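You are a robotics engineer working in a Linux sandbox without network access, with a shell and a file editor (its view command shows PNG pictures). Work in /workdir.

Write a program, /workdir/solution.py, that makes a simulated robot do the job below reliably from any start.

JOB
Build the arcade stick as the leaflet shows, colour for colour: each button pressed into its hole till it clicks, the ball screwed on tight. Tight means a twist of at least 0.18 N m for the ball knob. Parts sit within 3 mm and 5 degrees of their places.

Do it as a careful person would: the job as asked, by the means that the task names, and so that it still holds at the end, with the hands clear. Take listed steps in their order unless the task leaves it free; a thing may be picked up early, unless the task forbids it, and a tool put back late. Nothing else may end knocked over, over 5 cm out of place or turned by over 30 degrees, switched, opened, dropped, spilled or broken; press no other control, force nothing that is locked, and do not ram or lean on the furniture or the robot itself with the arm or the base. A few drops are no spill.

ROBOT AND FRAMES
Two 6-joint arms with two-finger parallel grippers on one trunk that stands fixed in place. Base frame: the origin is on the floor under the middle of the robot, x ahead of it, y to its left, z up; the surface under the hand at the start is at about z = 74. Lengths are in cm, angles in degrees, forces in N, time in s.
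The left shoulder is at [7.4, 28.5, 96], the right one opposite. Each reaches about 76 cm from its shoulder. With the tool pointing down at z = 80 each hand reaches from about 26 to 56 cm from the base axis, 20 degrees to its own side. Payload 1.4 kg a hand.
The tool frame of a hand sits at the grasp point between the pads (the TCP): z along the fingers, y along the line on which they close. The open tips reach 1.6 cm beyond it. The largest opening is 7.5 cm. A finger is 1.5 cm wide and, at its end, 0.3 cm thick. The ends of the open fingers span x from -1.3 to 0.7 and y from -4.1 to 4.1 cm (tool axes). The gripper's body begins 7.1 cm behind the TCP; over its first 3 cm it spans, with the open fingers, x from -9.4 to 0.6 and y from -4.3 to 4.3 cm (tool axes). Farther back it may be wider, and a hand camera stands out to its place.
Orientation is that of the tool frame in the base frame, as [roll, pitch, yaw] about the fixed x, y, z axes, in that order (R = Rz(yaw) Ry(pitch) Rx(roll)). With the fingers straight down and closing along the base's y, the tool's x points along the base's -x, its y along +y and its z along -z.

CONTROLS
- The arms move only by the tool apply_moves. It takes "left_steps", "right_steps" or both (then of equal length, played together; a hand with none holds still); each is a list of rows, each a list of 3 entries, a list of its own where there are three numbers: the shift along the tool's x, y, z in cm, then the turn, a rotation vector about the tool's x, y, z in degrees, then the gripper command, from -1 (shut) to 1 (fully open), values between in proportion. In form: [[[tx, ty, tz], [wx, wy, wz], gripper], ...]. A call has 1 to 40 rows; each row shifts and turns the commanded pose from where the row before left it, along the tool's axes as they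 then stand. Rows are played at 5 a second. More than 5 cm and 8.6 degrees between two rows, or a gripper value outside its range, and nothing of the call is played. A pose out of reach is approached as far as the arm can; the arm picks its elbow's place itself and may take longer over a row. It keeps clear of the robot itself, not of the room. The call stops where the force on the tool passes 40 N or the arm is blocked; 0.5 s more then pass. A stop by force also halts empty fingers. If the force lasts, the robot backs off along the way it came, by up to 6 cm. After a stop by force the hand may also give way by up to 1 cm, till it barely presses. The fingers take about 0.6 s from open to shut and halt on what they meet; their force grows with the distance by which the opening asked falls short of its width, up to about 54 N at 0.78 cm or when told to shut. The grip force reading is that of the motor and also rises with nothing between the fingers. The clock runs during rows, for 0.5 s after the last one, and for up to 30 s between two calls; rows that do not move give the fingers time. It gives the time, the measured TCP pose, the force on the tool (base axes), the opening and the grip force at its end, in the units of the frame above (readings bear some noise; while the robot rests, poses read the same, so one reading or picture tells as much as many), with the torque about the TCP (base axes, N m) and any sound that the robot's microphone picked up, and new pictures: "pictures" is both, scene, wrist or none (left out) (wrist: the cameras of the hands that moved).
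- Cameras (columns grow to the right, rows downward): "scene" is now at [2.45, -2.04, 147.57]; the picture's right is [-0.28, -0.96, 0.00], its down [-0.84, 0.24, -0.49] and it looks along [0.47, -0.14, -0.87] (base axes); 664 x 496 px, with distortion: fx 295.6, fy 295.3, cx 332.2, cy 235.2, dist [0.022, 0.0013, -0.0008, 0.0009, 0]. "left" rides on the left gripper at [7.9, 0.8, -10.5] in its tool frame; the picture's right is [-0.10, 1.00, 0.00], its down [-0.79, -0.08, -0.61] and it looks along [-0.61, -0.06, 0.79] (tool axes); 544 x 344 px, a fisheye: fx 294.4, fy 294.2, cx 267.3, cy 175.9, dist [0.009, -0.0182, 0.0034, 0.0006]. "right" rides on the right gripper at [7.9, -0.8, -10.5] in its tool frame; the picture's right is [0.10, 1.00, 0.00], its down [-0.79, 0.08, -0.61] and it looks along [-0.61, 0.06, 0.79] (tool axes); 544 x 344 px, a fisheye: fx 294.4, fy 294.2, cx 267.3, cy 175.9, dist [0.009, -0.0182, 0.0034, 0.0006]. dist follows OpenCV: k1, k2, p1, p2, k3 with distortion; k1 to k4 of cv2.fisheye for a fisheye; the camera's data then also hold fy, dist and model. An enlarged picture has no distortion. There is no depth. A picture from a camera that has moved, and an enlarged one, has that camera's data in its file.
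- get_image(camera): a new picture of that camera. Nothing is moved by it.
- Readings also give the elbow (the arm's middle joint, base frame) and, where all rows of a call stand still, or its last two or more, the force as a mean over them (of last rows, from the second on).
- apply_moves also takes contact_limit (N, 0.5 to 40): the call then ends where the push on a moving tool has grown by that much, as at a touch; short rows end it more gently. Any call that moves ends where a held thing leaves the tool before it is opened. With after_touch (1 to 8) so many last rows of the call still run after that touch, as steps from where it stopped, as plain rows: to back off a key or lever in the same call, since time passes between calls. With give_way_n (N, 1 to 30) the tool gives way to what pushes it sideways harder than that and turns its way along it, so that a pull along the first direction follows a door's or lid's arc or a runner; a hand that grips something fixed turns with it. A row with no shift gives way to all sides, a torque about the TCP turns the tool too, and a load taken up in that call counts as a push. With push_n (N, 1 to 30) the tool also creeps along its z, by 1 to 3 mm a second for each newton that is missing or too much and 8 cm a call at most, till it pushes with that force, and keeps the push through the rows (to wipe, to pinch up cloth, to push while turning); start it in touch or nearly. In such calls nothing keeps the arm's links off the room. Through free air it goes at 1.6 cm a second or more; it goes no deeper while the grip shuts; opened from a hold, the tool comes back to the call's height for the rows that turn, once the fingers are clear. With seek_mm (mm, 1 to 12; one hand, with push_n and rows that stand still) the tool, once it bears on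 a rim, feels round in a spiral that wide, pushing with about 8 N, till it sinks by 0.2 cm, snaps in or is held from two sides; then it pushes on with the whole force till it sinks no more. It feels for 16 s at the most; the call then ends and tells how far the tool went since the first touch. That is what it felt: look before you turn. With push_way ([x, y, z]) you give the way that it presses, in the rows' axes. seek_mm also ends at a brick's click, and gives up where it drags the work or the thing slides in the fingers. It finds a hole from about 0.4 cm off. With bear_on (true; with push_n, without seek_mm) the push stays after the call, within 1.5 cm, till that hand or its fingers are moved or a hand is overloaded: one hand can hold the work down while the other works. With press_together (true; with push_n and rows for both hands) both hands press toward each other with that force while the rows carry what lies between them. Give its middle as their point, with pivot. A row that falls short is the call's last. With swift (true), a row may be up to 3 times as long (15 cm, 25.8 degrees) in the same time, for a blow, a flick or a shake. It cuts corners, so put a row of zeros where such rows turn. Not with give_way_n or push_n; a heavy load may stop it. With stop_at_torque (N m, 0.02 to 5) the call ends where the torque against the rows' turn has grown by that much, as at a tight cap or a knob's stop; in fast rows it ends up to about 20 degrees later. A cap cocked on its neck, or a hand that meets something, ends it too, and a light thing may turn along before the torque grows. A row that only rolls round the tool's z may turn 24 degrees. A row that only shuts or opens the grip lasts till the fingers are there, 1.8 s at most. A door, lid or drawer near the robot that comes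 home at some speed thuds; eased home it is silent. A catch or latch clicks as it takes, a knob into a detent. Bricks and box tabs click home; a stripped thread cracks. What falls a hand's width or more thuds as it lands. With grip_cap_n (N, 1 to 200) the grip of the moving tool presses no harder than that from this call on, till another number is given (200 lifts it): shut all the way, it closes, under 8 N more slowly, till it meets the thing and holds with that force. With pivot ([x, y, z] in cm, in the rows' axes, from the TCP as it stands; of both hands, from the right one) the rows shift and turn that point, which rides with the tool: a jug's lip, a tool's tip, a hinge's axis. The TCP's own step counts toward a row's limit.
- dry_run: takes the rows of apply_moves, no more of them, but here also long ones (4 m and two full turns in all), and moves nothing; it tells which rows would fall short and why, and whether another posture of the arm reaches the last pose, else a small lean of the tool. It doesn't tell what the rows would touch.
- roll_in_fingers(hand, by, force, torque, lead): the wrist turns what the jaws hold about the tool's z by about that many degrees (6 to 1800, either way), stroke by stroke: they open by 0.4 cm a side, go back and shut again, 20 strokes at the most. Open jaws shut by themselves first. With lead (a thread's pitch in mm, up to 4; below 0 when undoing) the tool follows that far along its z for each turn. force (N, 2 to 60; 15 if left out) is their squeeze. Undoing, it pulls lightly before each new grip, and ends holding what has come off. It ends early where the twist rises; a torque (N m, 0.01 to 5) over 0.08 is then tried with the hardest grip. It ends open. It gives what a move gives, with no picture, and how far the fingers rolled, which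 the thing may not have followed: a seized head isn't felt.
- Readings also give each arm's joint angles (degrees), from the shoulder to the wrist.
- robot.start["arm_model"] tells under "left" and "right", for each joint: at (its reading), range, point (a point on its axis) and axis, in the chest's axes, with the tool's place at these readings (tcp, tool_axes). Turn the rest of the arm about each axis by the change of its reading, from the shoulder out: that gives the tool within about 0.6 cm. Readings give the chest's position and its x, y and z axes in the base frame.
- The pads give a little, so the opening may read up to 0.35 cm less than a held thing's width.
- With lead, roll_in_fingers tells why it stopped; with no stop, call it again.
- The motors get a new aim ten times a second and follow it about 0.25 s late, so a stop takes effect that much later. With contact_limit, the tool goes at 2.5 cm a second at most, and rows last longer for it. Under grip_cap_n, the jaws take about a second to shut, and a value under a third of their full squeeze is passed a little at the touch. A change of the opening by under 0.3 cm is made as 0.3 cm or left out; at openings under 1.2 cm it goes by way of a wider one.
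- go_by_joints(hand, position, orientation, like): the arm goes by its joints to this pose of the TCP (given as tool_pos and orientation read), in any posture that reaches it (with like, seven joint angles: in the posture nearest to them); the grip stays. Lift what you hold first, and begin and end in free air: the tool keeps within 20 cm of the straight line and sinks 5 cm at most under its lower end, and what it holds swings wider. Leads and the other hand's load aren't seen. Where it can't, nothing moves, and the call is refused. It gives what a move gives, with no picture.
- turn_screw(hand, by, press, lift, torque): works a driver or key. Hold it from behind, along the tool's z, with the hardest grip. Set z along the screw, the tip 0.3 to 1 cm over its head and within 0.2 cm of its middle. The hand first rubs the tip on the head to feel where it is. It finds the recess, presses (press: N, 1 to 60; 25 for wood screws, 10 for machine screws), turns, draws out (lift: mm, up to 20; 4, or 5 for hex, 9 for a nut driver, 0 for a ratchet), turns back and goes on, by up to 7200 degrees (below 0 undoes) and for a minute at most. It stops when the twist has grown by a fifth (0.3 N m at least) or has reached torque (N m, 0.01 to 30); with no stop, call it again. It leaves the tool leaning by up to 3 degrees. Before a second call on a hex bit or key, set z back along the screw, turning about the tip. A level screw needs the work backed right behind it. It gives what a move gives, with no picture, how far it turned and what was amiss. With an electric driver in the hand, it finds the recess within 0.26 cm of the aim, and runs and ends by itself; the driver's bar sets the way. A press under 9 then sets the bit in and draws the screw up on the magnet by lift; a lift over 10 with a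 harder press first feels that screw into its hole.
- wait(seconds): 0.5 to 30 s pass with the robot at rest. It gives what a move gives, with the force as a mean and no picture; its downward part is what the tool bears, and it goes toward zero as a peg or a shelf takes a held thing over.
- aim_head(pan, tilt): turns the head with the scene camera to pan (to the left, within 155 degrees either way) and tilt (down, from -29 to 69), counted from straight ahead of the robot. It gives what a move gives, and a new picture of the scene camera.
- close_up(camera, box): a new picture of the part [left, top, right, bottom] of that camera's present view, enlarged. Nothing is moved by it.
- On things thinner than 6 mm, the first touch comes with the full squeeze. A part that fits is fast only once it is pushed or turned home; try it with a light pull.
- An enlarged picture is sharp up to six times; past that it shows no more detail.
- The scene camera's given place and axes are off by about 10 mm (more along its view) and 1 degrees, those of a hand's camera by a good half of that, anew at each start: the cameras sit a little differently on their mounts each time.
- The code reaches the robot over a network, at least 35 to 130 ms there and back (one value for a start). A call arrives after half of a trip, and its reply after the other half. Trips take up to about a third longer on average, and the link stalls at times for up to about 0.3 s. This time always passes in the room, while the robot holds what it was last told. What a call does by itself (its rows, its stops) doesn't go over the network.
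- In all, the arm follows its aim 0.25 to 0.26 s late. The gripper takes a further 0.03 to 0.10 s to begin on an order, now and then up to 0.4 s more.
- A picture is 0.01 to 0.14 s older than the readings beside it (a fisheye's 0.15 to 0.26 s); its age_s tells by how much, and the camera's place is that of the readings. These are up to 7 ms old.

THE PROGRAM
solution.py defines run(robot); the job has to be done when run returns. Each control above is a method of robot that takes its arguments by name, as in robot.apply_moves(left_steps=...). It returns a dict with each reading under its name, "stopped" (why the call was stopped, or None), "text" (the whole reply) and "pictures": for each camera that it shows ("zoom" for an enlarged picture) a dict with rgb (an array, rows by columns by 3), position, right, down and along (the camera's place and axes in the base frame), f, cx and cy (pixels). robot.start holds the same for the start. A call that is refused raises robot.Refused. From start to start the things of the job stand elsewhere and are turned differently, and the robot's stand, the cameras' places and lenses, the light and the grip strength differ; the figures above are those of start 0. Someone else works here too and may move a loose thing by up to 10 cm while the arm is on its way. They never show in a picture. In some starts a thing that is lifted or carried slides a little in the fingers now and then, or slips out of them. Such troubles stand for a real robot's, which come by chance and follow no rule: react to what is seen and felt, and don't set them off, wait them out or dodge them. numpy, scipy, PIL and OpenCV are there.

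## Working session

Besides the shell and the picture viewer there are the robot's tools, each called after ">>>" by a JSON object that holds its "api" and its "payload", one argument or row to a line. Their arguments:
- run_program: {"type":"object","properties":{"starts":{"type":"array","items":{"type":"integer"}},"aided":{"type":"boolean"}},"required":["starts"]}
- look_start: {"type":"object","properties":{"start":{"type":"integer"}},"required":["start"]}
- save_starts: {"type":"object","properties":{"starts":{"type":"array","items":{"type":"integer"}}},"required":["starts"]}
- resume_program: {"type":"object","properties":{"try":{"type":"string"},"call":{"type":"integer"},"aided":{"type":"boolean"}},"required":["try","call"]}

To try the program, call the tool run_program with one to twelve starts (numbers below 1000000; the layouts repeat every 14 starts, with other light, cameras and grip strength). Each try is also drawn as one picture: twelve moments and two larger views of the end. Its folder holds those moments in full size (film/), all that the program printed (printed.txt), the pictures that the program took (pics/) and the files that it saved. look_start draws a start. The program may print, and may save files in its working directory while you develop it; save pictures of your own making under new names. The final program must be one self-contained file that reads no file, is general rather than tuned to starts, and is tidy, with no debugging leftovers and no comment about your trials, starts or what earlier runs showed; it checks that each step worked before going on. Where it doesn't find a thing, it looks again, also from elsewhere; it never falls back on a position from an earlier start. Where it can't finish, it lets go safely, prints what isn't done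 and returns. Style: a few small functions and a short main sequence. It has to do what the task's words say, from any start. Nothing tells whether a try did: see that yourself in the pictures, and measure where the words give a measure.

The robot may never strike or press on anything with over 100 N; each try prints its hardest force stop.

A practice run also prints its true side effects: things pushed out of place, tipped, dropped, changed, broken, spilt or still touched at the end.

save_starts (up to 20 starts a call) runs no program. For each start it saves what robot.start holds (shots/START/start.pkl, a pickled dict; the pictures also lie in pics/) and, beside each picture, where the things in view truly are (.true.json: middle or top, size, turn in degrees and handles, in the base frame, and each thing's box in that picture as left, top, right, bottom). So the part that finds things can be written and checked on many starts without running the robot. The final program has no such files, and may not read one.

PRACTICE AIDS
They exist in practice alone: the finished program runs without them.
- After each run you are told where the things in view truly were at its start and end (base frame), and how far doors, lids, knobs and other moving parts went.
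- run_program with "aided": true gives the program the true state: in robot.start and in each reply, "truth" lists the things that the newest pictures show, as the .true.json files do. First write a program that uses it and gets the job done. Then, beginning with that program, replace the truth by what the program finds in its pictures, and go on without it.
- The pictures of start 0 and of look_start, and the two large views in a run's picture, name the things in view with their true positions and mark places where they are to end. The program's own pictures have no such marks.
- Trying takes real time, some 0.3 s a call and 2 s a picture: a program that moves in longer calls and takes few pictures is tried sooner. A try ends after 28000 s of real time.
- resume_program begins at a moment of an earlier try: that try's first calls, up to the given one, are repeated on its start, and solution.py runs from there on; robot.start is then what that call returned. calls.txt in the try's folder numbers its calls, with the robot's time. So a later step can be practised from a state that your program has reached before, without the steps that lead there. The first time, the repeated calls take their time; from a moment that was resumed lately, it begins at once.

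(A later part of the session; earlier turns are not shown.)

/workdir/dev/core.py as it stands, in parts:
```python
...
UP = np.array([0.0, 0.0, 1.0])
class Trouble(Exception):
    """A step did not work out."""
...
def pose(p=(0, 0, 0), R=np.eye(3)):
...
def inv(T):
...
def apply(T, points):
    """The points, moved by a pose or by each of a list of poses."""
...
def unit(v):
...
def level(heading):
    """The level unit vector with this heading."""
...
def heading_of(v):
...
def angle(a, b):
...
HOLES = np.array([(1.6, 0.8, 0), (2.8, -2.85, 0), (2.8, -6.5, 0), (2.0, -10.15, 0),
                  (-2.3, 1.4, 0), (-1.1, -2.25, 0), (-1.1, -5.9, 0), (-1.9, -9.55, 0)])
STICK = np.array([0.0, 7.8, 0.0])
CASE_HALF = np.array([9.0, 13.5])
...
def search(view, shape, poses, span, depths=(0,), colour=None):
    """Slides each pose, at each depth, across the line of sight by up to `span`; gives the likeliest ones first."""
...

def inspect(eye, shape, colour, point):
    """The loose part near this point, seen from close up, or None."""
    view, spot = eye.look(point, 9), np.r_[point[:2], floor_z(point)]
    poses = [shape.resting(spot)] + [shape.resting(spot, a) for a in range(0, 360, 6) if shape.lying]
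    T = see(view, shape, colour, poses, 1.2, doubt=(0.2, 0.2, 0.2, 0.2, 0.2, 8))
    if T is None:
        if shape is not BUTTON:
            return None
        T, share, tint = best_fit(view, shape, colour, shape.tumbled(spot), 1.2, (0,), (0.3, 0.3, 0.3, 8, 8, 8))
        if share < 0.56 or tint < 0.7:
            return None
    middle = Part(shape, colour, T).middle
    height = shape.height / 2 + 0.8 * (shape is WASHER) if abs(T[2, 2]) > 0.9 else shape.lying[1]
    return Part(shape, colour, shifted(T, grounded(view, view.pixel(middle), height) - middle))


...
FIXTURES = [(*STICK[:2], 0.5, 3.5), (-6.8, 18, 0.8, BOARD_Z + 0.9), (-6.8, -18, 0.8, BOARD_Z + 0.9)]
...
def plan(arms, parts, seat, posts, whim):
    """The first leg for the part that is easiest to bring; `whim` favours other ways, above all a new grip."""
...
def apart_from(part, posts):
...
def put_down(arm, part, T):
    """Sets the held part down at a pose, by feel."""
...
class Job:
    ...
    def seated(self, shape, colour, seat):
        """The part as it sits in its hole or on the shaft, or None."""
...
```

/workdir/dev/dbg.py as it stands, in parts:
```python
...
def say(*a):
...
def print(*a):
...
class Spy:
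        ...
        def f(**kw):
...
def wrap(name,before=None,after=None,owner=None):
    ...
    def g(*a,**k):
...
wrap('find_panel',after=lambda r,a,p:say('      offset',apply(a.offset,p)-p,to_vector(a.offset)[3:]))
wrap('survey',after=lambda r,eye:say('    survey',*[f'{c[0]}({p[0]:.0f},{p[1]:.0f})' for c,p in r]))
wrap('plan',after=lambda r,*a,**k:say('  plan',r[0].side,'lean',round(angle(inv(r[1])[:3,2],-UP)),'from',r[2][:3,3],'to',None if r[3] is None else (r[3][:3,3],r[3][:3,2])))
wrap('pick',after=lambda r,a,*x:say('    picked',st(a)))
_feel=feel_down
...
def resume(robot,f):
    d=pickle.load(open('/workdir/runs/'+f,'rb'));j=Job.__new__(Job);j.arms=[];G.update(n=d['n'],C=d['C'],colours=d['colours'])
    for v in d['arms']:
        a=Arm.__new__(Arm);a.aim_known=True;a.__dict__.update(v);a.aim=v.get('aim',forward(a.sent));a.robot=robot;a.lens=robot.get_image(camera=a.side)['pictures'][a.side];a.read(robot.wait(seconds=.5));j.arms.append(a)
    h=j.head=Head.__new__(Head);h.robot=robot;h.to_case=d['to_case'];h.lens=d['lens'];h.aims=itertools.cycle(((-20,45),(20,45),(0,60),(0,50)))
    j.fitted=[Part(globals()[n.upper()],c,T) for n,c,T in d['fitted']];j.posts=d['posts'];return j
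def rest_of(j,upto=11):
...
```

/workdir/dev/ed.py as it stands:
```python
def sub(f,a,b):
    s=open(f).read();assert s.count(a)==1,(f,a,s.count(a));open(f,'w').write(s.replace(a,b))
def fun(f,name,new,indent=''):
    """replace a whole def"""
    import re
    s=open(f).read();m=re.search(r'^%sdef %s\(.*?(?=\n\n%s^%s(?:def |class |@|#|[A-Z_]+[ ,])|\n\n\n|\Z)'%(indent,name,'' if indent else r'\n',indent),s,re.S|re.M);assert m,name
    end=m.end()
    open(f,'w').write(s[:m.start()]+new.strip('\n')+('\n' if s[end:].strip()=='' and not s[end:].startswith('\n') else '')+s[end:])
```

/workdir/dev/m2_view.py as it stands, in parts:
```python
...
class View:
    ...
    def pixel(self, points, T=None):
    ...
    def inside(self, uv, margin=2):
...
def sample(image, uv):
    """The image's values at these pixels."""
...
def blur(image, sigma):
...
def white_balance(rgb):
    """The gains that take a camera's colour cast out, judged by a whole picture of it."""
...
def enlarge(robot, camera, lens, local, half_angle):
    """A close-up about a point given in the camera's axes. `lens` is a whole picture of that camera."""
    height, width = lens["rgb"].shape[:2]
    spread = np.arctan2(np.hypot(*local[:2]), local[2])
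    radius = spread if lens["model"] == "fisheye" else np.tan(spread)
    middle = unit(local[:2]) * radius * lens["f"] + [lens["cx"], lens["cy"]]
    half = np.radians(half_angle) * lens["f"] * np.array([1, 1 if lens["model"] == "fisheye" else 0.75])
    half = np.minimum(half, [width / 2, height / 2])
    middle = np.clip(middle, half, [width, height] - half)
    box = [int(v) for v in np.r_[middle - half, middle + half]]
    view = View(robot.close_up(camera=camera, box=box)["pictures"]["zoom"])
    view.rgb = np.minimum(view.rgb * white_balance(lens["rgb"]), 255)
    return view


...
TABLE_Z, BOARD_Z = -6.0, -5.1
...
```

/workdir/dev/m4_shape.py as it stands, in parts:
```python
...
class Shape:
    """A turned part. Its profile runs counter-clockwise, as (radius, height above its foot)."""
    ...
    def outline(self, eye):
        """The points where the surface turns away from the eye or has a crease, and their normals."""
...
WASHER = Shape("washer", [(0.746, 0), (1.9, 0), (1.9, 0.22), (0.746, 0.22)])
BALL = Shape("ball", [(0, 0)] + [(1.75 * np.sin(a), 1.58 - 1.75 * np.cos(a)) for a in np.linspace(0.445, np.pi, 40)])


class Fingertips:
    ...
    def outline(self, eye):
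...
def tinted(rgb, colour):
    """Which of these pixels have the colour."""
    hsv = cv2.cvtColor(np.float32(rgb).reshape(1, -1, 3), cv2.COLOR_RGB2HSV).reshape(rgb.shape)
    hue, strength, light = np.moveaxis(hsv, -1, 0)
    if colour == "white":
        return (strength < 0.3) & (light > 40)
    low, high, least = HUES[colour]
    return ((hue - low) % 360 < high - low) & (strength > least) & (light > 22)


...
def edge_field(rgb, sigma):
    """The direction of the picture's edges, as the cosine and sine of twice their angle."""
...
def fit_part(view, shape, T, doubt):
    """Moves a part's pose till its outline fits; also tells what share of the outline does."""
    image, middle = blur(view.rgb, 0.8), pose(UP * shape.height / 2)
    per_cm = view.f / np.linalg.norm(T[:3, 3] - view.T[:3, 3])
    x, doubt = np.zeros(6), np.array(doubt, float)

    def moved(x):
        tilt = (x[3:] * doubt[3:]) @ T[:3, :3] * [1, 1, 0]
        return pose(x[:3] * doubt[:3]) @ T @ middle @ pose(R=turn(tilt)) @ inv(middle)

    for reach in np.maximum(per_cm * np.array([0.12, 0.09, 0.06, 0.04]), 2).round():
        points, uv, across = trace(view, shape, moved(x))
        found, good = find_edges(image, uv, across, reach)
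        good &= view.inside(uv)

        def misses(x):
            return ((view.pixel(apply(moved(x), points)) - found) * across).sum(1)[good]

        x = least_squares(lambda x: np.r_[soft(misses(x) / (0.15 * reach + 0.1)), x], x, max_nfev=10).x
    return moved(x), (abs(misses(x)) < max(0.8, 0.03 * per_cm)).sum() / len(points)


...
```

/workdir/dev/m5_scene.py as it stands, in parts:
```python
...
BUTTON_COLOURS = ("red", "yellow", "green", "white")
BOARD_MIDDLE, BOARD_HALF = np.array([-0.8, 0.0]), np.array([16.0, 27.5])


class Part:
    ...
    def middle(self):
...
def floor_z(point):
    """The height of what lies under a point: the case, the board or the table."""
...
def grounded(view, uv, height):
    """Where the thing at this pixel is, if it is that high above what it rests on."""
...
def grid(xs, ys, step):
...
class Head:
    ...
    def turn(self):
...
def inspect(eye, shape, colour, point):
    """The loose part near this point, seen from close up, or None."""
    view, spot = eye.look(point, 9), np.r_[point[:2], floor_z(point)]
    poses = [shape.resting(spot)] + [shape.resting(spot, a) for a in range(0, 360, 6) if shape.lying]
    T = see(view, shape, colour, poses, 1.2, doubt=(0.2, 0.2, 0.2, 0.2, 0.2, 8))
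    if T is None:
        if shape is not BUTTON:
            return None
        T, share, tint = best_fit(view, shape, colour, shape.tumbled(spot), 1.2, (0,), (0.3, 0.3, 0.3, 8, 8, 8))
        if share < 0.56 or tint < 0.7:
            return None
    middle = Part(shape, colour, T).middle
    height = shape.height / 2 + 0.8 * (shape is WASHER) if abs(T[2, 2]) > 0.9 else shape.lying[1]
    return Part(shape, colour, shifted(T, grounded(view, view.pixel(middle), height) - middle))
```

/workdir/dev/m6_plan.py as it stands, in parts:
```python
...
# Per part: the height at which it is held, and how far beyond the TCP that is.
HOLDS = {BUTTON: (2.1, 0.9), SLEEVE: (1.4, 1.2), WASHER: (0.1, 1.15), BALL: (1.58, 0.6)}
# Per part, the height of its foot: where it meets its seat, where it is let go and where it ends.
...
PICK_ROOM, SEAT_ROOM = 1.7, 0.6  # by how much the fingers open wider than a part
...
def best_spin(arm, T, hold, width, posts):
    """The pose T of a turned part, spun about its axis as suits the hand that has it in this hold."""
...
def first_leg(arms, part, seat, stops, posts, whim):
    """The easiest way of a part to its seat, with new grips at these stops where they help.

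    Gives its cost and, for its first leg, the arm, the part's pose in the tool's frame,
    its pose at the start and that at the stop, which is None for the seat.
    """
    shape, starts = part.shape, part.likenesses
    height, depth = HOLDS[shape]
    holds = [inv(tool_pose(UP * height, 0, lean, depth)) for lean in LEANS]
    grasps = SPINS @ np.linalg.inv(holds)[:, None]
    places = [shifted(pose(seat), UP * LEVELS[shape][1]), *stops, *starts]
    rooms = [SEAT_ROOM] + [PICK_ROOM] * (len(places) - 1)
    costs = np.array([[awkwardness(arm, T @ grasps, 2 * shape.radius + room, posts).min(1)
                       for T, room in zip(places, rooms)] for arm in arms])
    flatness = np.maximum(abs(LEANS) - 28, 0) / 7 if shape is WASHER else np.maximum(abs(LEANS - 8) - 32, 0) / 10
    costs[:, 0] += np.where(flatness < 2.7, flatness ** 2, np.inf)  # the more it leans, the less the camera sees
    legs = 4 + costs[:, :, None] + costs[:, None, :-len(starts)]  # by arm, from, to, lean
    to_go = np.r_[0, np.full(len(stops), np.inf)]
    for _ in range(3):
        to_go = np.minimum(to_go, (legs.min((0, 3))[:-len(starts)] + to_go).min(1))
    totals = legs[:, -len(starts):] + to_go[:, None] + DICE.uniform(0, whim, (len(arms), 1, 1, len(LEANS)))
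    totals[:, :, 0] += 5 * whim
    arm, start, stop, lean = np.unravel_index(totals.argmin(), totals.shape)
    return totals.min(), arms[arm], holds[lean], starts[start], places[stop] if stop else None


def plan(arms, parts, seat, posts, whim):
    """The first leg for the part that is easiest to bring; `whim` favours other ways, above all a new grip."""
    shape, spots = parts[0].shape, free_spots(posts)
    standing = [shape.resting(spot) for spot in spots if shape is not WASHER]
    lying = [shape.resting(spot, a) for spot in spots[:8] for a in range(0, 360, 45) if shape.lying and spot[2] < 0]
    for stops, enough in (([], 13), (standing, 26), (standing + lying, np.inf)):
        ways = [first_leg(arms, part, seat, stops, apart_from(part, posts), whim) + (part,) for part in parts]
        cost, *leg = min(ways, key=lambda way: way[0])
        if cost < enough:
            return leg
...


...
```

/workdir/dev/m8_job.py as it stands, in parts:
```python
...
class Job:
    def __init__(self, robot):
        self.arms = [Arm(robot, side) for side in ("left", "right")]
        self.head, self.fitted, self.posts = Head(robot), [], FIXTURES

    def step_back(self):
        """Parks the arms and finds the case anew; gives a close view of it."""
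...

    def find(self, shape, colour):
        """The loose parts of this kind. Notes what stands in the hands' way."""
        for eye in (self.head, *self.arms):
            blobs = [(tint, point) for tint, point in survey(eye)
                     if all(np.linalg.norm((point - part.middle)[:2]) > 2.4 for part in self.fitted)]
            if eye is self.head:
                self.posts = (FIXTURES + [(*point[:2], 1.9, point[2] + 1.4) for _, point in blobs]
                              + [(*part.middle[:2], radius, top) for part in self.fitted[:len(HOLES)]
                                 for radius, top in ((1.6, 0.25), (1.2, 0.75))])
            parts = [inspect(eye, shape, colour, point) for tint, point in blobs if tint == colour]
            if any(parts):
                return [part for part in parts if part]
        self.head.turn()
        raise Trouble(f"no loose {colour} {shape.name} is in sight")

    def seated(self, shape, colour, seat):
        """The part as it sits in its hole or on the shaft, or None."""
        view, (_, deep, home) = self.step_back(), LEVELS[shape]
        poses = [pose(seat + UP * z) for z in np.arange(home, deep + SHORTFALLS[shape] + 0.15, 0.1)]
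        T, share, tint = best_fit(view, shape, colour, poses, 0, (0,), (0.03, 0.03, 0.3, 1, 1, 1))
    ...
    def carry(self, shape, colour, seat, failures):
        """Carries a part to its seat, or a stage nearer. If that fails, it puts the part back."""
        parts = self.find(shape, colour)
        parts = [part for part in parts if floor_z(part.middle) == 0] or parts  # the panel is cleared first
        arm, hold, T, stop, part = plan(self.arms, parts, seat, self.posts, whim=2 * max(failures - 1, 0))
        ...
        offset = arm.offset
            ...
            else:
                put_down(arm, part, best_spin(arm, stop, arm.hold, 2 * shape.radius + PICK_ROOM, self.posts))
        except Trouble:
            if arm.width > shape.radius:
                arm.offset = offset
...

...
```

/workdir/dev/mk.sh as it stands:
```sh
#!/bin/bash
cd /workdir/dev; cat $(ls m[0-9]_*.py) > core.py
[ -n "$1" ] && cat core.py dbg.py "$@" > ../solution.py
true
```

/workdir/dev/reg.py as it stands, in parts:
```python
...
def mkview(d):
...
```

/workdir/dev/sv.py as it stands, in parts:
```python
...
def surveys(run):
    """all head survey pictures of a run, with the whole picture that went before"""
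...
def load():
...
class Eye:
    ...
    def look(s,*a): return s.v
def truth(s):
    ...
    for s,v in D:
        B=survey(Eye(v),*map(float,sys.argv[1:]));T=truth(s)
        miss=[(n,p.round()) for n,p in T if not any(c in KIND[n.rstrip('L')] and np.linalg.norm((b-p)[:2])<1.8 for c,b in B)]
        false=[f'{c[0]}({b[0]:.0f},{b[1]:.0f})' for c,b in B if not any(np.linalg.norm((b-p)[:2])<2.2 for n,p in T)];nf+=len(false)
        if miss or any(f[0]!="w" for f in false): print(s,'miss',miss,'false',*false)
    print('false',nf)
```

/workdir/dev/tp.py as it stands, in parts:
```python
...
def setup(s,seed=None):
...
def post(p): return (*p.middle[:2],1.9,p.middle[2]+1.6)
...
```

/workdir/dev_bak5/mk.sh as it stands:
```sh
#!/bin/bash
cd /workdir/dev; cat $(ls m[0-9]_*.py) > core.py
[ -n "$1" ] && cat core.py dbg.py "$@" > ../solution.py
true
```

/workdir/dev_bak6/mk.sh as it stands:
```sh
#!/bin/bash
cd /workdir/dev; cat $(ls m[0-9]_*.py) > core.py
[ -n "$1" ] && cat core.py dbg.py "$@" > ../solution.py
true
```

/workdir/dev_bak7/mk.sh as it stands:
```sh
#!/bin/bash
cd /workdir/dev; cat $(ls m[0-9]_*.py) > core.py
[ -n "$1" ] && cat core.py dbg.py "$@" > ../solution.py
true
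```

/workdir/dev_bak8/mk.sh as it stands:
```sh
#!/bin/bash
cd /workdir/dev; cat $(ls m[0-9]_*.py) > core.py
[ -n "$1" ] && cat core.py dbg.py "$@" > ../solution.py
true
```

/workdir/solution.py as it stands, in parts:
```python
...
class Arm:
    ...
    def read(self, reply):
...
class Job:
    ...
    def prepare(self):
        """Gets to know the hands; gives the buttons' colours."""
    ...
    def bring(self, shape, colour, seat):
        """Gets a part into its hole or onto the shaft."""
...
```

```bash
cd /workdir/dev; cat > x.py <<'E'
from ed import *
sub('m2_view.py',"view.rgb = np.minimum(view.rgb * white_balance(lens[\"rgb\"]), 255)","view.rgb *= white_balance(lens[\"rgb\"])")
sub('m4_shape.py',"cv2.cvtColor(np.float32(rgb).reshape(1, -1, 3), cv2.COLOR_RGB2HSV)","cv2.cvtColor(np.float32(np.minimum(rgb, 255)).reshape(1, -1, 3), cv2.COLOR_RGB2HSV)")
fun('m5_scene.py','survey','''
def patchiness(mask, least_cells):
    """How much of a part's size the mask fills about each cell, leaving out specks and wide stretches."""
    disc = cv2.getStructuringElement(cv2.MORPH_ELLIPSE, (least_cells, least_cells))
    mask = np.float32(cv2.morphologyEx(np.uint8(mask), cv2.MORPH_OPEN, disc))
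    return blur(mask, 1.0 / CELL) * (blur(mask, 2.5 / CELL) < 0.5)


def roundness(field, radius):
    """How well the edges about each cell follow a circle."""
    x, y, _ = np.moveaxis(grid((-2.4, 2.41), (-2.4, 2.41), CELL), -1, 0)
    weight = np.exp(-((np.hypot(x, y) - radius) / 0.1) ** 2)
    kernels = np.float32(np.array([y * y - x * x, 2 * x * y]) * weight / weight.sum() / radius ** 2)
    return sum(cv2.filter2D(field[..., k], -1, kernels[k]) for k in (0, 1))


def survey(eye):
    """The colour and rough place of everything on the table that could be a part.

    Strong colours give a part away; the pale parts are also told by their round outline.
    """
    view = eye.look(np.array([-18.0, 0, TABLE_Z]), 34)
    uv = view.pixel(grid((-48, 16), (-52, 52), CELL) + UP * (TABLE_Z + 2))
    rgb = sample(view.rgb, uv) * view.inside(uv)[..., None]
    field, rgb = edge_field(rgb, 0.5), blur(np.minimum(rgb, 255), 0.7)
    around = cv2.medianBlur(np.uint8(rgb), 81) + 1.0
    white, light = tinted(rgb, "white") * rgb.min(2), around.mean(2)
    scores = {colour: patchiness(tinted(rgb, colour), 4) / 0.22 for colour in ("red", "yellow", "green")}
    scores["blue"] = patchiness(tinted(rgb, "blue") | tinted(100 * rgb / around, "blue"), 4) / 0.08
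    scores["orange"] = (roundness(field, WASHER.radius) + roundness(field, 0.75)) / 1.45
    scores["white"] = np.maximum(patchiness(white > np.minimum(1.3 * light, 245), 9) / 0.22,
                                 roundness(field, 1.62) / 0.5 * (blur(np.float32(white > 0.85 * light), 0.7 / CELL) > 0.6))
    blobs = []
    for colour, score in scores.items():
        peaks = (score > 1) & (score == cv2.dilate(score, np.ones((25, 25))))
        spots = cv2.connectedComponentsWithStats(cv2.dilate(np.uint8(peaks), np.ones((9, 9))))[3][1:]
        blobs += [(colour, grounded(view, uv[int(row), int(column)], 1.8)) for column, row in spots]
    return blobs
''')
sub('m5_scene.py',"np.array([16.0, 27.5])\n","np.array([16.0, 27.5])\nCELL = 0.15  # the size of a cell in the map of the table\n")
E
python3 x.py; ./mk.sh; OMP_NUM_THREADS=1 python3 sv.py
```

```text
67
32 miss [] false b(-1,8) w(-46,-31) w(-44,36) w(-39,-35) w(-39,38) w(-20,45) w(6,40) w(6,48) w(10,44)
33 miss [] false b(-1,8) w(-46,37) w(-38,-38) w(-38,39) w(-20,46) w(6,41) w(6,48) w(10,44)
37 miss [] false b(3,11) b(4,-4) w(-48,-40) w(-42,-42) w(-21,49) w(6,39) w(6,46) w(9,42)
58 miss [] false b(-1,8) w(-45,-36) w(-44,37) w(-20,46) w(6,39) w(6,46) w(9,42)
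false 491
```

```bash
cd /workdir/dev; cat > x.py <<'E'
from ed import *
sub('m5_scene.py',"rgb = sample(view.rgb, uv) * view.inside(uv)[..., None]","rgb = sample(view.rgb, uv)")
sub('m5_scene.py',"(score == cv2.dilate(score, np.ones((25, 25))))","(score == cv2.dilate(score, np.ones((25, 25)))) & view.inside(uv, 8)")
sub('sv.py','if miss or any(f[0]!="w" for f in false):','if miss or any(f[0]!="w" for f in false) or len(false)>4:')
E
python3 x.py; ./mk.sh; OMP_NUM_THREADS=1 python3 sv.py
```

```text
67
20 miss [] false w(-44,37) w(-44,-35) w(-44,-25) w(6,41) w(6,48) w(10,44)
22 miss [] false w(-48,-37) w(-46,-40) w(-45,-29) w(6,48) w(6,41) w(10,43) w(12,-41) w(16,-48) w(16,-43) w(16,-38)
32 miss [] false b(-1,8) w(6,40) w(6,48) w(10,44)
33 miss [] false b(-1,8) w(6,41) w(6,48) w(10,44)
37 miss [] false b(3,11) b(4,-4) w(6,39) w(6,46) w(9,42)
41 miss [] false w(-44,-23) w(-44,-34) w(6,48) w(6,41) w(10,44)
58 miss [] false b(-1,8) w(-45,-35) w(-45,34) w(6,39) w(6,46) w(9,42)
62 miss [] false w(-44,35) w(-44,-35) w(-44,-25) w(6,41) w(6,48) w(10,43)
73 miss [] false w(-44,38) w(-44,-33) w(-44,-23) w(6,41) w(6,48) w(9,44)
76 miss [] false w(-44,-37) w(-44,-27) w(-44,37) w(6,41) w(6,48) w(10,44)
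90 miss [] false w(-44,35) w(-44,-26) w(6,41) w(6,48) w(10,44)
93 miss [] false w(-48,-40) w(-48,30) w(-45,33) w(-35,-44) w(-35,-38) w(-32,-36) w(-29,-30) w(-28,38) w(-26,32) w(-25,42) w(-23,-28) w(-21,34) w(-20,44) w(-16,19) w(-15,-23) w(-15,25) w(-13,-23) w(-12,18) w(-10,21) w(-3,17) w(-2,-24) w(2,27) w(1,17) w(4,-20) w(6,39) w(6,47) w(8,17) w(10,42) w(9,27) w(11,-16) w(15,27)
97 miss [] false w(-44,-20) w(-44,19) w(-44,-35) w(-44,-24) w(6,41) w(6,48) w(9,44)
false 258
```

```bash
cd /workdir/dev; cat > x.py <<'E'
from sv import *
D=load();res={}
for s,v in D:
    uv=v.pixel(grid((-48,16),(-52,52),CELL)+UP*(TABLE_Z+2));rgb=sample(v.rgb,uv)
    T=truth(s)
    field, rgb = edge_field(rgb, 0.5), blur(np.minimum(rgb, 255), 0.7)
    around = cv2.medianBlur(np.uint8(rgb), 81) + 1.0
    white, light = tinted(rgb, "white") * rgb.min(2), around.mean(2)
    W=(blur(np.float32(white > 0.85 * light), 0.7 / CELL) > 0.6)
    col=[b for c,b in survey(Eye(v)) if c in('red','yellow','green')]
    for name,m in (('ring',roundness(field,1.62)*W),('ring2',np.maximum.reduce([roundness(field,r) for r in (1.45,1.62,1.8)])*W),('ring3',(roundness(field,1.62)+roundness(field,1.45)+roundness(field,1.25))/3*W),('patch',patchiness(white>1.3*light,9))):
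        pk=np.argwhere((m==cv2.dilate(m,np.ones((25,25))))&(m>.1)&v.inside(uv,8))
        if not len(pk): continue
        P=np.array([grounded(v,uv[r,c],1.8) for r,c in pk]);sc=m[pk[:,0],pk[:,1]]
        for n,p in T:
            if n[:3]!='but' or any(np.linalg.norm((b-p)[:2])<1.8 for b in col): continue
            near=np.linalg.norm((P-p)[:,:2],axis=1)<1.5
            res.setdefault((name,n),[]).append((sc[near].max() if near.any() else 0,s))
        far=np.array([min(np.linalg.norm((q-p)[:2]) for n,p in T)>2.5 and not (q[0]>0 and q[1]>35) for q in P])
        res.setdefault((name,'false'),[]).extend((x,s,*q[:2].round()) for x,q in zip(sc[far],P[far]))
for k,v in sorted(res.items()):
    v=sorted(v);a=np.array([x[0] for x in v]);print(k,len(v),np.percentile(a,[0,2,10,50,90,99,100]),[tuple(round(float(y),2) for y in x) for x in (v[:5] if k[1]!='false' else v[-5:])],[(a>t).sum().item() for t in(.22,.35,.4,.45,.5)])
E
OMP_NUM_THREADS=1 python3 x.py
```

```text
('patch', 'button') 132 [0.   0.56 0.61 0.66 0.7  0.74 0.77] [(0.0, 86.0), (0.46, 41.0), (0.55, 41.0), (0.56, 22.0), (0.56, 86.0)] [131, 131, 131, 131, 130]
('patch', 'false') 46 [0.18 0.27 0.31 0.43 0.64 0.82 0.91] [(0.65, 73.0, -44.0, -33.0), (0.66, 30.0, -45.0, -37.0), (0.67, 83.0, -44.0, -34.0), (0.7, 17.0, -44.0, -34.0), (0.91, 22.0, -45.0, -29.0)] [45, 38, 26, 20, 18]
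('ring', 'button') 134 [0.86 0.88 0.91 0.95 0.97 0.98 0.98] [(0.86, 97.0), (0.87, 22.0), (0.87, 62.0), (0.89, 8.0), (0.89, 86.0)] [134, 134, 134, 134, 134]
('ring', 'false') 11261 [0.1  0.11 0.13 0.18 0.3  0.41 0.55] [(0.48, 22.0, -45.0, -28.0), (0.48, 58.0, -44.0, 23.0), (0.48, 72.0, -44.0, 23.0), (0.49, 58.0, -16.0, -25.0), (0.55, 22.0, -44.0, -32.0)] [3572, 422, 205, 15, 1]
('ring2', 'button') 134 [0.87 0.9  0.92 0.95 0.97 0.98 0.98] [(0.87, 62.0), (0.88, 97.0), (0.89, 86.0), (0.9, 22.0), (0.9, 83.0)] [134, 134, 134, 134, 134]
('ring2', 'false') 11279 [0.1  0.11 0.14 0.19 0.32 0.44 0.55] [(0.49, 73.0, -44.0, -33.0), (0.49, 58.0, -16.0, -25.0), (0.49, 20.0, -44.0, -35.0), (0.5, 58.0, -44.0, 18.0), (0.55, 22.0, -44.0, -32.0)] [4244, 662, 362, 46, 1]
('ring3', 'button') 134 [0.64 0.66 0.68 0.73 0.78 0.82 0.84] [(0.64, 87.0), (0.65, 62.0), (0.65, 64.0), (0.66, 22.0), (0.67, 20.0)] [134, 134, 134, 134, 134]
('ring3', 'false') 11474 [0.1  0.11 0.12 0.17 0.28 0.41 0.46] [(0.46, 17.0, -44.0, -34.0), (0.46, 16.0, -16.0, -25.0), (0.46, 93.0, -44.0, 25.0), (0.46, 58.0, -44.0, 18.0), (0.46, 73.0, -44.0, -33.0)] [2689, 283, 150, 12, 0]
```

```bash
cd /workdir/dev; cat > x.py <<'E'
from ed import *
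fun('m5_scene.py','survey','''
def survey(eye):
    """Everything on the table that could be a part, the likeliest first: its score (over 1 if clear), colour and place.

    Strong colours give a part away; the pale parts are also told by their round outline.
    """
    view = eye.look(np.array([-18.0, 0, TABLE_Z]), 34)
    uv = view.pixel(grid((-43, 16), (-52, 52), CELL) + UP * (TABLE_Z + 2))
    rgb = sample(view.rgb, uv)
    field, rgb = edge_field(rgb, 0.5), blur(np.minimum(rgb, 255), 0.7)
    around = cv2.medianBlur(np.uint8(rgb), 81) + 1.0
    whiteness = tinted(rgb, "white") * rgb.min(2) / around.mean(2)
    scores = {colour: patchiness(tinted(rgb, colour), 4) / 0.22 for colour in ("red", "yellow", "green")}
    scores["blue"] = patchiness(tinted(rgb, "blue") | tinted(100 * rgb / around, "blue"), 4) / 0.08
    scores["orange"] = (roundness(field, WASHER.radius) + roundness(field, 0.75)) / 1.6
    scores["white"] = np.maximum(patchiness(whiteness > 1.3, 9) / 0.3,
                                 roundness(field, 1.62) / 0.65 * (blur(np.float32(whiteness > 0.85), 0.7 / CELL) > 0.6))
    blobs = []
    for colour, score in scores.items():
        peaks = (score > 0.7) & (score == cv2.dilate(score, np.ones((25, 25)))) & view.inside(uv, 8)
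        blobs += [(s, colour, grounded(view, pixel, 1.8)) for s, pixel in zip(score[peaks], uv[peaks])]
    return sorted(blobs, key=lambda blob: -blob[0])
''')
sub('m4_shape.py',".sum() / len(points)",".sum() / max(len(points), 30)")
fun('m8_job.py','find','''
    def find(self, shape, colour):
        """The loose parts of this kind. Notes what stands in the hands' way."""
        for eye in (self.head, *self.arms):
            blobs = [(score, tint, point) for score, tint, point in survey(eye)
                     if all(np.linalg.norm((point - part.middle)[:2]) > 2.4 for part in self.fitted)]
            if eye is self.head:
                self.posts = (FIXTURES + [(*point[:2], 1.9, point[2] + 1.4) for score, _, point in blobs if score > 1]
                              + [(*part.middle[:2], radius, top) for part in self.fitted[:len(HOLES)]
                                 for radius, top in ((1.6, 0.25), (1.2, 0.75))])
            parts = []
            for score, _, point in [blob for blob in blobs if blob[1] == colour][:8]:
                if (score > 1 or not parts) and (eye is self.head or floor_z(point) < 0):
                    parts += filter(None, [inspect(eye, shape, colour, point)])
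            if parts:
                return parts
        self.head.turn()
        raise Trouble(f"no loose {colour} {shape.name} is in sight")
''','    ')
sub('m8_job.py',"if floor_z(part.middle) == 0] or parts","if floor_z(part.middle) == 0 and failures < 3] or parts")
sub('dbg.py',"""f'{c[0]}({p[0]:.0f},{p[1]:.0f})' for c,p in r]""","""f'{c[0]}({p[0]:.0f},{p[1]:.0f}){s:.1f}' for s,c,p in r]""")
sub('sv.py',"B=survey(Eye(v),*map(float,sys.argv[1:]));","B=[(c,p) for x,c,p in survey(Eye(v)) if x>float(sys.argv[1])];")
E
python3 x.py; ./mk.sh; OMP_NUM_THREADS=1 python3 sv.py 1; OMP_NUM_THREADS=1 python3 sv.py .7 | tail -8; cat > x.py <<'E'
from sv import *
import collections
n=collections.Counter()
for run in sorted(glob.glob('/workdir/runs/039_start*'))+sorted(glob.glob('/workdir/runs/037_start*')):
    for v in surveys(run)[:13]:
        B=survey(Eye(v));n['all']+=1
        for i,(s,c,p) in enumerate(B):
            if any(c==c2 and np.linalg.norm(p-q)<1.5 for _,c2,q in B[:i]): n['dup '+c]+=1
            if floor_z(p)==0 and s>1 and np.linalg.norm((HOLES-p)[:,:2],axis=1).min()>2.4: n[f'panel {c} {p[0]:.0f} {p[1]:.0f}']+=1
print(n)
E
OMP_NUM_THREADS=1 python3 x.py
```

```text
67
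16 miss [] false b(-1,8)
32 miss [] false w(6,40) w(6,48) w(10,44) b(-1,8)
33 miss [] false w(6,41) w(6,48) w(10,44) b(-1,8)
37 miss [] false b(4,-4) b(3,11)
58 miss [] false b(-1,8)
false 68
89 miss [] false w(6,40) w(4,47) o(1,-10) o(0,1) o(2,-3) o(-3,-9)
90 miss [] false w(6,41) w(6,48) w(10,43) o(1,-10)
91 miss [] false w(6,48) w(6,40) o(1,-10) o(0,1)
92 miss [] false o(1,-10)
93 miss [] false o(-3,-9) o(0,-11) o(-0,1) o(1,-7) o(-4,1) o(1,-3)
94 miss [] false w(6,40) w(4,46) o(1,-10) o(0,1)
97 miss [] false w(6,48) o(1,-10) o(0,1)
false 273
Counter({'all': 278, 'panel blue -1 8': 26, 'panel blue -0 8': 3, 'panel blue -7 5': 2, 'panel green -6 10': 1, 'panel white -5 -0': 1, 'panel green -7 -9': 1, 'panel white -6 -6': 1, 'panel red -7 -0': 1, 'panel yellow -7 0': 1, 'dup white': 1, 'panel green -7 -10': 1, 'panel yellow -7 1': 1, 'panel white -6 0': 1})
```

```bash
cd /workdir/dev; cat > x.py <<'E'
from ed import *
sub('m5_scene.py','''def inspect(eye, shape, colour, point):
    """The loose part near this point, seen from close up, or None."""
''','''def find_bore(view, centre):
    """The way from the ball's centre to its bore, if the picture shows that as a dark spot."""
    sight = unit(view.T[:3, 3] - centre)
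    side = unit(np.cross(sight, view.T[:3, 1]))
    u, v, _ = grid((-1, 1), (-1, 1), 0.035).reshape(-1, 3).T
    u, v = (a[np.hypot(u, v) < 0.99] for a in (u, v))
    ways = np.c_[u, v, np.sqrt(1 - u * u - v * v)] @ [side, np.cross(sight, side), sight]
    light, near = sample(view.rgb.max(2), view.pixel(centre + 1.6 * ways)), ways @ ways.T
    inner, outer = (zone @ light / zone.sum(1) for zone in (near > 0.985, abs(near - 0.95) < 0.02))
    G['ratio']=(inner / outer).min()
    return ways[(inner / outer).argmin()] if (inner / outer).min() < 0.55 else None


def inspect(eye, shape, colour, point, bore):
    """The loose part near this point, seen from close up, or None. A ball that shows no bore has it toward `bore`."""
''')
E
python3 x.py; ./mk.sh; cat > x.py <<'E'
from reg import *
import core,re
core.G={}
r=[]
for f in sorted(glob.glob('/workdir/runs/0[3]*/dbg.txt')):
    for l in open(f):
        m=re.search(r'k(\d+) (inspect) blue ball OK',l)
        if m:
            d=pickle.load(open(glob.glob(f[:-7]+'k%03d_*'%int(m[1]))[0],'rb'));v=mkview(d);w=find_bore(v,apply(d['P'],UP*1.58));r.append(core.G['ratio'])
            if w is not None or r[-1]<.8: print(f[14:-8],m[1],w,round(r[-1],2),w is not None and round(angle(w,UP)))
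print(len(r),np.percentile(r,[30,50,90]))
E
OMP_NUM_THREADS=1 python3 x.py; grep -B8 -A8 "held thing left" ../runs/039_start92/dbg.txt | cut -c1-330
```

```text
039_start88 126 [-0.46 -0.    0.89] 0.17 28
039_start88 146 [-0.46  0.1   0.88] 0.17 28
039_start88 150 [-0.45 -0.14  0.88] 0.14 28
039_start88 170 [-0.42 -0.17  0.89] 0.15 27
039_start88 190 [-0.42 -0.17  0.89] 0.14 27
039_start88 194 [-0.45 -0.08  0.89] 0.08 27
039_start88 214 [-0.49 -0.07  0.87] 0.08 29
039_start88 234 [-0.46 -0.03  0.89] 0.07 27
039_start88 237 [-0.46 -0.03  0.89] 0.07 27
039_start88 241 [-0.45 -0.04  0.89] 0.08 27
039_start88 261 [-0.45 -0.08  0.89] 0.1 27
039_start88 281 [-0.49 -0.04  0.87] 0.08 29
039_start88 285 [-0.42  0.08  0.9 ] 0.14 25
44 [0.74 0.85 0.88]
    k0 find_case marks 480 cam z 69.5 [ 0. -0. -0.  0.  0.  0.]
    k107 seated orange washer none 0.20 0.00 [ 0.    7.79 -0.01] d [ 0.   -0.01 -0.12] tilt 1.9 
    survey r(-3,-2) r(-0,1) y(-3,-9) y(1,-3) g(-4,1) g(1,-6) w(-2,-6) w(1,-10) b(-12,-25) b(-1,8) o(-7,25) o(-3,-10) o(1,0)
    k108 inspect orange washer OK 0.86 1.00 [-6.64 24.1  -4.32] d [ 0.35 -0.53  0.67] tilt 0.3 
  plan left lean 40 from [-6.74 24.04 -4.3 ] to None
    k109 find_part orange washer OK 0.98 0.99 [-6.95 24.11 -4.09] d [-0.21  0.07  0.1 ] tilt 0.6 
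    k110 find_part orange washer OK 0.98 0.75 [-6.82 24.03 -4.17] d [-0.08 -0.01  0.02] tilt 0.3 
    picked tool [-7.5  23.83 -3.45] dq [-0.27  0.72 -0.16 -0.03  0.37 -0.41] F [-3.3, 1.2, 1.1] w 3.56 25.7
   !! 656 apply_moves ['stopped in row 6 (left hand): the held thing left the tool; the commanded pose is now the measured one']
>>> Setback: the left arm was stopped (stopped in row 6 (left hand): the held thing left the tool; the commanded pose is now the measured one).
    k0 find_case marks 483 cam z 69.5 [-0.    0.    0.   -0.01  0.   -0.01]
    k111 seated orange washer none 0.23 0.00 [-0.    7.8  -0.02] d [-0.   -0.   -0.13] tilt 2.6 
    survey r(-3,-2) r(-0,1) y(-3,-9) y(1,-3) g(-4,1) g(1,-6) w(-2,-6) w(1,-10) b(-12,-25) b(-1,8) o(-7,25) o(-3,-10) o(1,1)
    k112 inspect orange washer OK 0.89 1.00 [-6.16 24.42 -4.33] d [ 0.39 -0.51  0.66] tilt 0.3 
  plan left lean 40 from [-6.27 24.36 -4.3 ] to None
    k113 find_part orange washer OK 0.99 0.99 [-6.48 24.42 -4.09] d [-0.21  0.06  0.1 ] tilt 0.6 
    k114 find_part orange washer OK 0.98 0.60 [-6.32 24.37 -4.18] d [-0.05  0.01  0.01] tilt 0.2 
    picked tool [-7.   24.24 -3.35] dq [-0.29  0.84 -0.4   0.09  0.32 -0.17] F [-1.4, -0.3, 2.1] w 3.6 25.2
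```

```bash
cd /workdir/dev; cat > x.py <<'E'
from ed import *
sub('m5_scene.py',"    G['ratio']=(inner / outer).min()\n","")
sub('m5_scene.py','''def find_bore(view, centre):
    """The way from the ball's centre to its bore, if the picture shows that as a dark spot."""''','''def find_bore(view, centre, supposed):
    """The way from the ball's centre to its bore: as the picture shows it by a dark spot, or else as supposed."""''')
sub('m5_scene.py',"< 0.55 else None","< 0.55 else supposed")
sub('m5_scene.py','''    middle = Part(shape, colour, T).middle
    height''','''    if shape is BALL:
        centre = apply(T, UP * BALL_CENTRE)
        bore = find_bore(view, centre, bore)
        return Part(shape, colour, rolled(grounded(view, view.pixel(centre), BALL.height / 2), angle(bore, -UP), heading_of(-bore)))
    middle = Part(shape, colour, T).middle
    height''')
sub('m4_shape.py','''BALL = Shape("ball", [(0, 0)] + [(1.75 * np.sin(a), 1.58 - 1.75 * np.cos(a)) for a in np.linspace(0.445, np.pi, 40)])
''','''BALL_CENTRE = 1.58  # above the flat about its bore
BALL = Shape("ball", [(0, 0)] + [(1.75 * np.sin(a), BALL_CENTRE - 1.75 * np.cos(a)) for a in np.linspace(0.445, np.pi, 40)])


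def rolled(point, tilt, heading):
    """The pose of a ball that has rolled off its flat toward a heading; the point is half its height above the ground."""
    centre = point + UP * (0.085 if tilt > 25 else -0.085)
    return pose(centre, turn(UP * heading) @ turn([0, tilt, 0])) @ pose(-UP * BALL_CENTRE)
''')
sub('m6_plan.py',"BALL: (1.58, 0.6)}","BALL: (BALL_CENTRE, 0.6)}")
sub('m6_plan.py','''    to_go = np.r_''','''    if shape is BALL:  # only when it has stood on its flat is its bore surely upright
        legs[:, np.array(places)[:, 2, 2] < 0.99, 0] = np.inf
    to_go = np.r_''')
sub('m6_plan.py','''    for stops, enough in''','''    if shape is BALL:
        lying = [rolled(spot + UP * BALL.height / 2, tilt, a)
                 for spot in spots[:6] for tilt in (60, 120) for a in range(0, 360, 60) if spot[2] < 0]
    for stops, enough in''')
sub('m8_job.py',"inspect(eye, shape, colour, point)","inspect(eye, shape, colour, point, self.bore)")
sub('m8_job.py',"[], FIXTURES\n","[], FIXTURES\n        self.bore = -UP  # where the loose ball's bore is thought to point\n")
sub('m8_job.py','''        parts = self.find(shape, colour)
''','''        if shape is BALL and failures == 2:  # it may have rolled: turning it over brings its bore into sight
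            self.bore = UP
        parts = self.find(shape, colour)
''')
sub('m8_job.py','''                put_down(arm, part, best_spin(arm, stop, arm.hold, 2 * shape.radius + PICK_ROOM, self.posts))
''','''                put_down(arm, part, best_spin(arm, stop, arm.hold, 2 * shape.radius + PICK_ROOM, self.posts))
                self.bore = -stop[:3, 2] if shape is BALL else -UP
''')
sub('dbg.py',"j.posts=d['posts'];","j.posts=d['posts'];j.bore=-UP;")
sub('dbg.py',"wrap('pick',","wrap('find_bore',after=lambda r,v,c,s:say('    bore',r,round(angle(r,-UP)),'supposed',s))\nwrap('pick',")
E
python3 x.py; cat e22.py | head -30; cat tp.py | head -40; sed -n '636,660p' ../runs/039_start88/calls.txt | cut -c1-100
```

```text
def main(robot):
    j=resume(robot,'037_start70/ck%d.pkl'%CK)
    ball=j.bring(BALL,'blue',STICK);posts=j.posts
    arm, tools = widest_stroke(j.arms, posts)
    tools = shifted(tools, ball.middle + UP * (HOLDS[BALL][0] - BALL.height / 2 - 4.1) - STICK)
    arm.set_grip(4.8);arm.travel(shifted(tools[0], 3 * UP));find_part(arm, ball, 1.2);arm.move(tools[0])
    o=[]
    for grip in (36,36,44,44,52,52,52,52,52,52,52,52,25,25):
        arm.settle(tools[0], 0.25);find_part(arm, ball, 0.5);arm.settle(tools[0], 0.25)
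        arm.sounds=''
        o.append(f'{grip}:{twist(arm, tools[1:7], grip):.2f}{arm.sounds}')
        arm.move(*tools[:7][::-1])
    print(*o);j.step_back()
CK=824
from core import *
from lay import layout
import pickle,sys,time,glob,re
np.set_printoptions(precision=1,suppress=True,linewidth=200)
class R: pass
ERR={}
for f in glob.glob('/workdir/runs/02[5-9]_start*/dbg.txt'):
    s=int(re.search(r'start(\d+)',f)[1])%14
    for m in re.finditer(r'^  (left|right) \d \[(.*?)\]',open(f).read(),re.M): ERR[s,m[1]]=np.array(m[2].split(),float)
def setup(s,seed=None):
    r=R();r.start=pickle.load(open(f'/workdir/shots/{s}/start.pkl','rb'))
    L=layout(s);c=[t for t in L if 'case' in t['name']][0]
    case=pose(np.r_[c['centre'][:2],80],turn(UP*(c['yaw']+90)));tc=inv(case)
    arms=[Arm(r,x) for x in('left','right')]
    for a in arms:
        a.base=tc@a.shoulder
        a.errors[:6]=ERR.get((s,a.side),0)
    parts=[]
    for t in L:
        sh={'button':BUTTON,'sleeve':SLEEVE,'washer':WASHER,'knob':BALL}.get(t['name'].split()[-1])
        if sh:
            spot=apply(tc,np.r_[t['centre'][:2],t['foot_top_z'][0]])
            if t['tilt']>10: spot[2]=floor_z(spot)
            parts.append(Part(sh,'x',sh.resting(spot,(t['yaw']+90)) if t['tilt']>10 else pose(spot)))
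    return arms,parts
def post(p): return (*p.middle[:2],1.9,p.middle[2]+1.6)
def seated(h): return [(*h[:2],1.6,.25),(*h[:2],1.2,.75)]
if __name__=='__main__':
  for s in map(int,sys.argv[1:]):
    arms,parts=setup(s);done=[];out=[];t0=time.time();rng=np.random.default_rng(s)
    B=[p for p in parts if p.shape is BUTTON];rng.shuffle(B)
    for p,seat in list(zip(B,HOLES))+[([q for q in parts if q.shape is sh][0],STICK) for sh in (SLEEVE,WASHER,BALL)]:
        o=p.shape.name[:2]+':'
        for leg in range(5):
            posts=FIXTURES+[post(q) for q in parts]+done
            try: arm,hold,T,stop,_=plan(arms,[p],seat,posts,0)
            except Trouble as e: o+='FAIL';break
            z=inv(hold)[:3,2];lean=round(np.degrees(np.arctan2(z[0],-z[2])))
            if stop is None:
                T=best_spin(arm,pose(seat+UP*LEVELS[p.shape][1]),hold,2*p.shape.radius+SEAT_ROOM,posts)
636 885.9 s apply_moves
637 885.9 s close_up
638 886.9 s close_up
639 887.7 s close_up
640 888.4 s close_up
641 888.8 s close_up
642 890.1 s apply_moves
643 894.7 s apply_moves
644 895.6 s apply_moves
645 895.7 s close_up
646 901.0 s apply_moves
647 901.0 s close_up
648 902.1 s close_up
649 902.5 s close_up
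650 903.6 s apply_moves
651 910.0 s apply_moves
652 910.9 s apply_moves
653 911.0 s close_up
654 912.4 s apply_moves
655 913.2 s apply_moves
656 913.9 s apply_moves
657 914.7 s apply_moves
658 915.4 s apply_moves
659 916.4 s apply_moves
660 916.4 s close_up
```

```bash
cd /workdir/dev; cat > x.py <<'E'
from ed import *
fun('m4_shape.py','rolled','''
def rolled(centre, tilt, heading):
    """The pose of a ball that has rolled off its flat toward a heading."""
    return pose(centre, turn(UP * heading) @ turn([0, tilt, 0])) @ pose(-UP * BALL_CENTRE)
''')
sub('m5_scene.py','''        return Part(shape, colour, rolled(grounded(view, view.pixel(centre), BALL.height / 2), angle(bore, -UP), heading_of(-bore)))
''','''        centre = grounded(view, view.pixel(centre), BALL_CENTRE if bore[2] < -0.99 else BALL.radius)
        return Part(shape, colour, rolled(centre, angle(bore, -UP), heading_of(-bore)))
''')
sub('m6_plan.py',"spot + UP * BALL.height / 2, tilt","spot + UP * BALL.radius, tilt")
E
python3 x.py; ./mk.sh; sed -n '/^def rolled/,/^class Fing/p' core.py; cat > tb.py <<'E'
from tp import *
import core
for s in map(int,sys.argv[1:]):
    arms,parts=setup(s);rng=np.random.default_rng(s);ball=[p for p in parts if p.shape is BALL][0]
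    done=[p for h in HOLES for p in seated(h)]
    for k in range(2):
        a=rng.uniform(0,360);c=ball.middle+10*level(a)
        if (abs(c[:2])<CASE_HALF+2).all(): c=ball.middle
        c[2]=floor_z(c)+1.75;tilt=rng.uniform(30,180);p=Part(BALL,'x',rolled(c,tilt,a));o=f'{s} {c} tilt {tilt:.0f} h {a:.0f}:';t0=time.time()
        for leg in range(7):
            posts=FIXTURES+done+[post(p)]
            try: arm,hold,T,stop,_=plan(arms,[p],STICK,posts,0)
            except Trouble as e: o+='FAIL';break
            if stop is None: o+=' seat';break
            P=apart_from(p,posts);g=best_spin(arm,T,hold,3.5+PICK_ROOM,P)@inv(hold);g2=best_spin(arm,stop,hold,3.5+PICK_ROOM,P)@inv(hold)
            o+=f' {arm.side[0]}({angle(g[:3,2],-UP):.0f}>{angle(g2[:3,2],-UP):.0f}) {angle(stop[:3,2],UP):.0f}@{stop[0,3]:.0f},{stop[1,3]:.0f}';p=Part(BALL,'x',stop)
        print(o,round(time.time()-t0),flush=True)
E
export OMP_NUM_THREADS=1; python3 tb.py 0 1 2 3 4 5 6 > /tmp/o1 & python3 tb.py 7 8 9 10 11 12 13 > /tmp/o2; wait; cat /tmp/o1 /tmp/o2
```

```text
def rolled(centre, tilt, heading):
    """The pose of a ball that has rolled off its flat toward a heading."""
    return pose(centre, turn(UP * heading) @ turn([0, tilt, 0])) @ pose(-UP * BALL_CENTRE)


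class Fingertips:
0 [-28.9 -23.3  -4.2] tilt 70 h 229: r(7>68) 0@-6,10 seat 4
0 [-12.7 -13.2  -3.3] tilt 32 h 15: r(4>36) 0@-13,12 seat 5
1 [-27.  -33.2  -4.2] tilt 173 h 184: r(19>48) 120@-31,17 l(21>40) 60@-27,-12 r(0>60) 0@-6,10 seat 36
1 [-10.8 -24.6  -3.3] tilt 172 h 52: r(58>8) 120@-31,7 r(21>40) 60@-25,-25 l(52>8) 0@-20,18 seat 40
2 [-28.7  -7.1  -4.2] tilt 75 h 94: r(7>68) 0@-6,10 seat 6
2 [-24.1 -26.3  -4.2] tilt 44 h 293: r(0>44) 0@-13,0 seat 4
3 [-13.5 -20.   -3.3] tilt 66 h 31: r(2>68) 0@-6,10 seat 4
3 [-10.3 -29.5  -4.2] tilt 117 h 288: r(9>52) 60@-33,11 r(4>64) 0@-6,10 seat 18
4 [  7.4 -27.5  -3.3] tilt 107 h 340: r(50>36) 120@-31,11 r(21>20) 120@-25,-13 l(56>64) 0@-6,10 seat 34
4 [  7.9 -25.5  -3.3] tilt 42 h 351: r(34>76) 0@-6,10 seat 4
5 [ -3.5 -34.4  -4.2] tilt 151 h 290: r(5>28) 120@-31,-1 l(25>36) 60@-25,25 r(52>8) 0@-32,-18 seat 32
5 [-16.9 -26.   -3.3] tilt 73 h 186: r(37>36) 0@-32,-18 seat 4
6 [-16.3 -27.2  -3.3] tilt 81 h 194: r(54>28) 0@-32,-18 seat 3
6 [-13.4 -17.5  -3.3] tilt 86 h 133: l(54>32) 0@-26,18 seat 3
7 [-14.7 -31.7  -4.2] tilt 165 h 225: r(37>10) 120@-33,-7 l(56>64) 0@-6,10 seat 22
7 [ -6.  -34.5  -4.2] tilt 64 h 279: r(0>64) 0@-6,10 seat 5
8 [-16.1 -16.6  -3.3] tilt 178 h 118: l(54>4) 120@-25,6 l(56>64) 0@-6,10 seat 14
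8 [-15.7 -16.4  -3.3] tilt 148 h 115: l(57>32) 60@-31,19 r(52>8) 0@-32,-24 seat 18
9 [  4.3 -27.1  -3.3] tilt 73 h 313: r(49>52) 60@-33,-7 r(8>68) 0@-6,0 seat 17
9 [-10.6 -25.8  -3.3] tilt 147 h 217: r(55>32) 60@-31,-7 r(4>56) 0@-13,-6 seat 18
10 [ -6.5 -32.2  -4.2] tilt 61 h 344: r(7>68) 0@-6,10 seat 7
10 [-11.4 -38.3  -4.2] tilt 52 h 298: r(0>52) 0@-6,10 seat 6
11 [  5.3 -19.5  -3.3] tilt 105 h 46: r(24>10) 120@-33,5 l(56>64) 0@-6,10 seat 22
11 [ -9.6 -32.7  -4.2] tilt 34 h 217: r(30>4) 0@-26,-12 seat 5
12 [-18.2 -18.9  -4.2] tilt 172 h 90: l(50>8) 120@-25,5 l(56>64) 0@-6,10 seat 22
12 [-14.4 -19.6  -3.3] tilt 57 h 68: r(1>56) 0@-6,5 seat 4
13 [  1.8 -29.   -4.2] tilt 158 h 311: r(45>36) 120@-31,-23 r(56>64) 0@-6,-10 seat 18
13 [ -1.1 -30.8  -4.2] tilt 69 h 292: r(39>48) 60@-33,11 r(4>64) 0@-6,10 seat 15
```

```bash
cd /workdir/dev; cat > e23.py <<'E'
def main(robot):
    j=Job(robot);j.prepare();j.bore=UP
    j.bring(BALL,'blue',STICK);print('on')
E
./mk.sh e23.py; python3 -c "import ast;ast.parse(open('../solution.py').read())"
```

```text
(no output)
```

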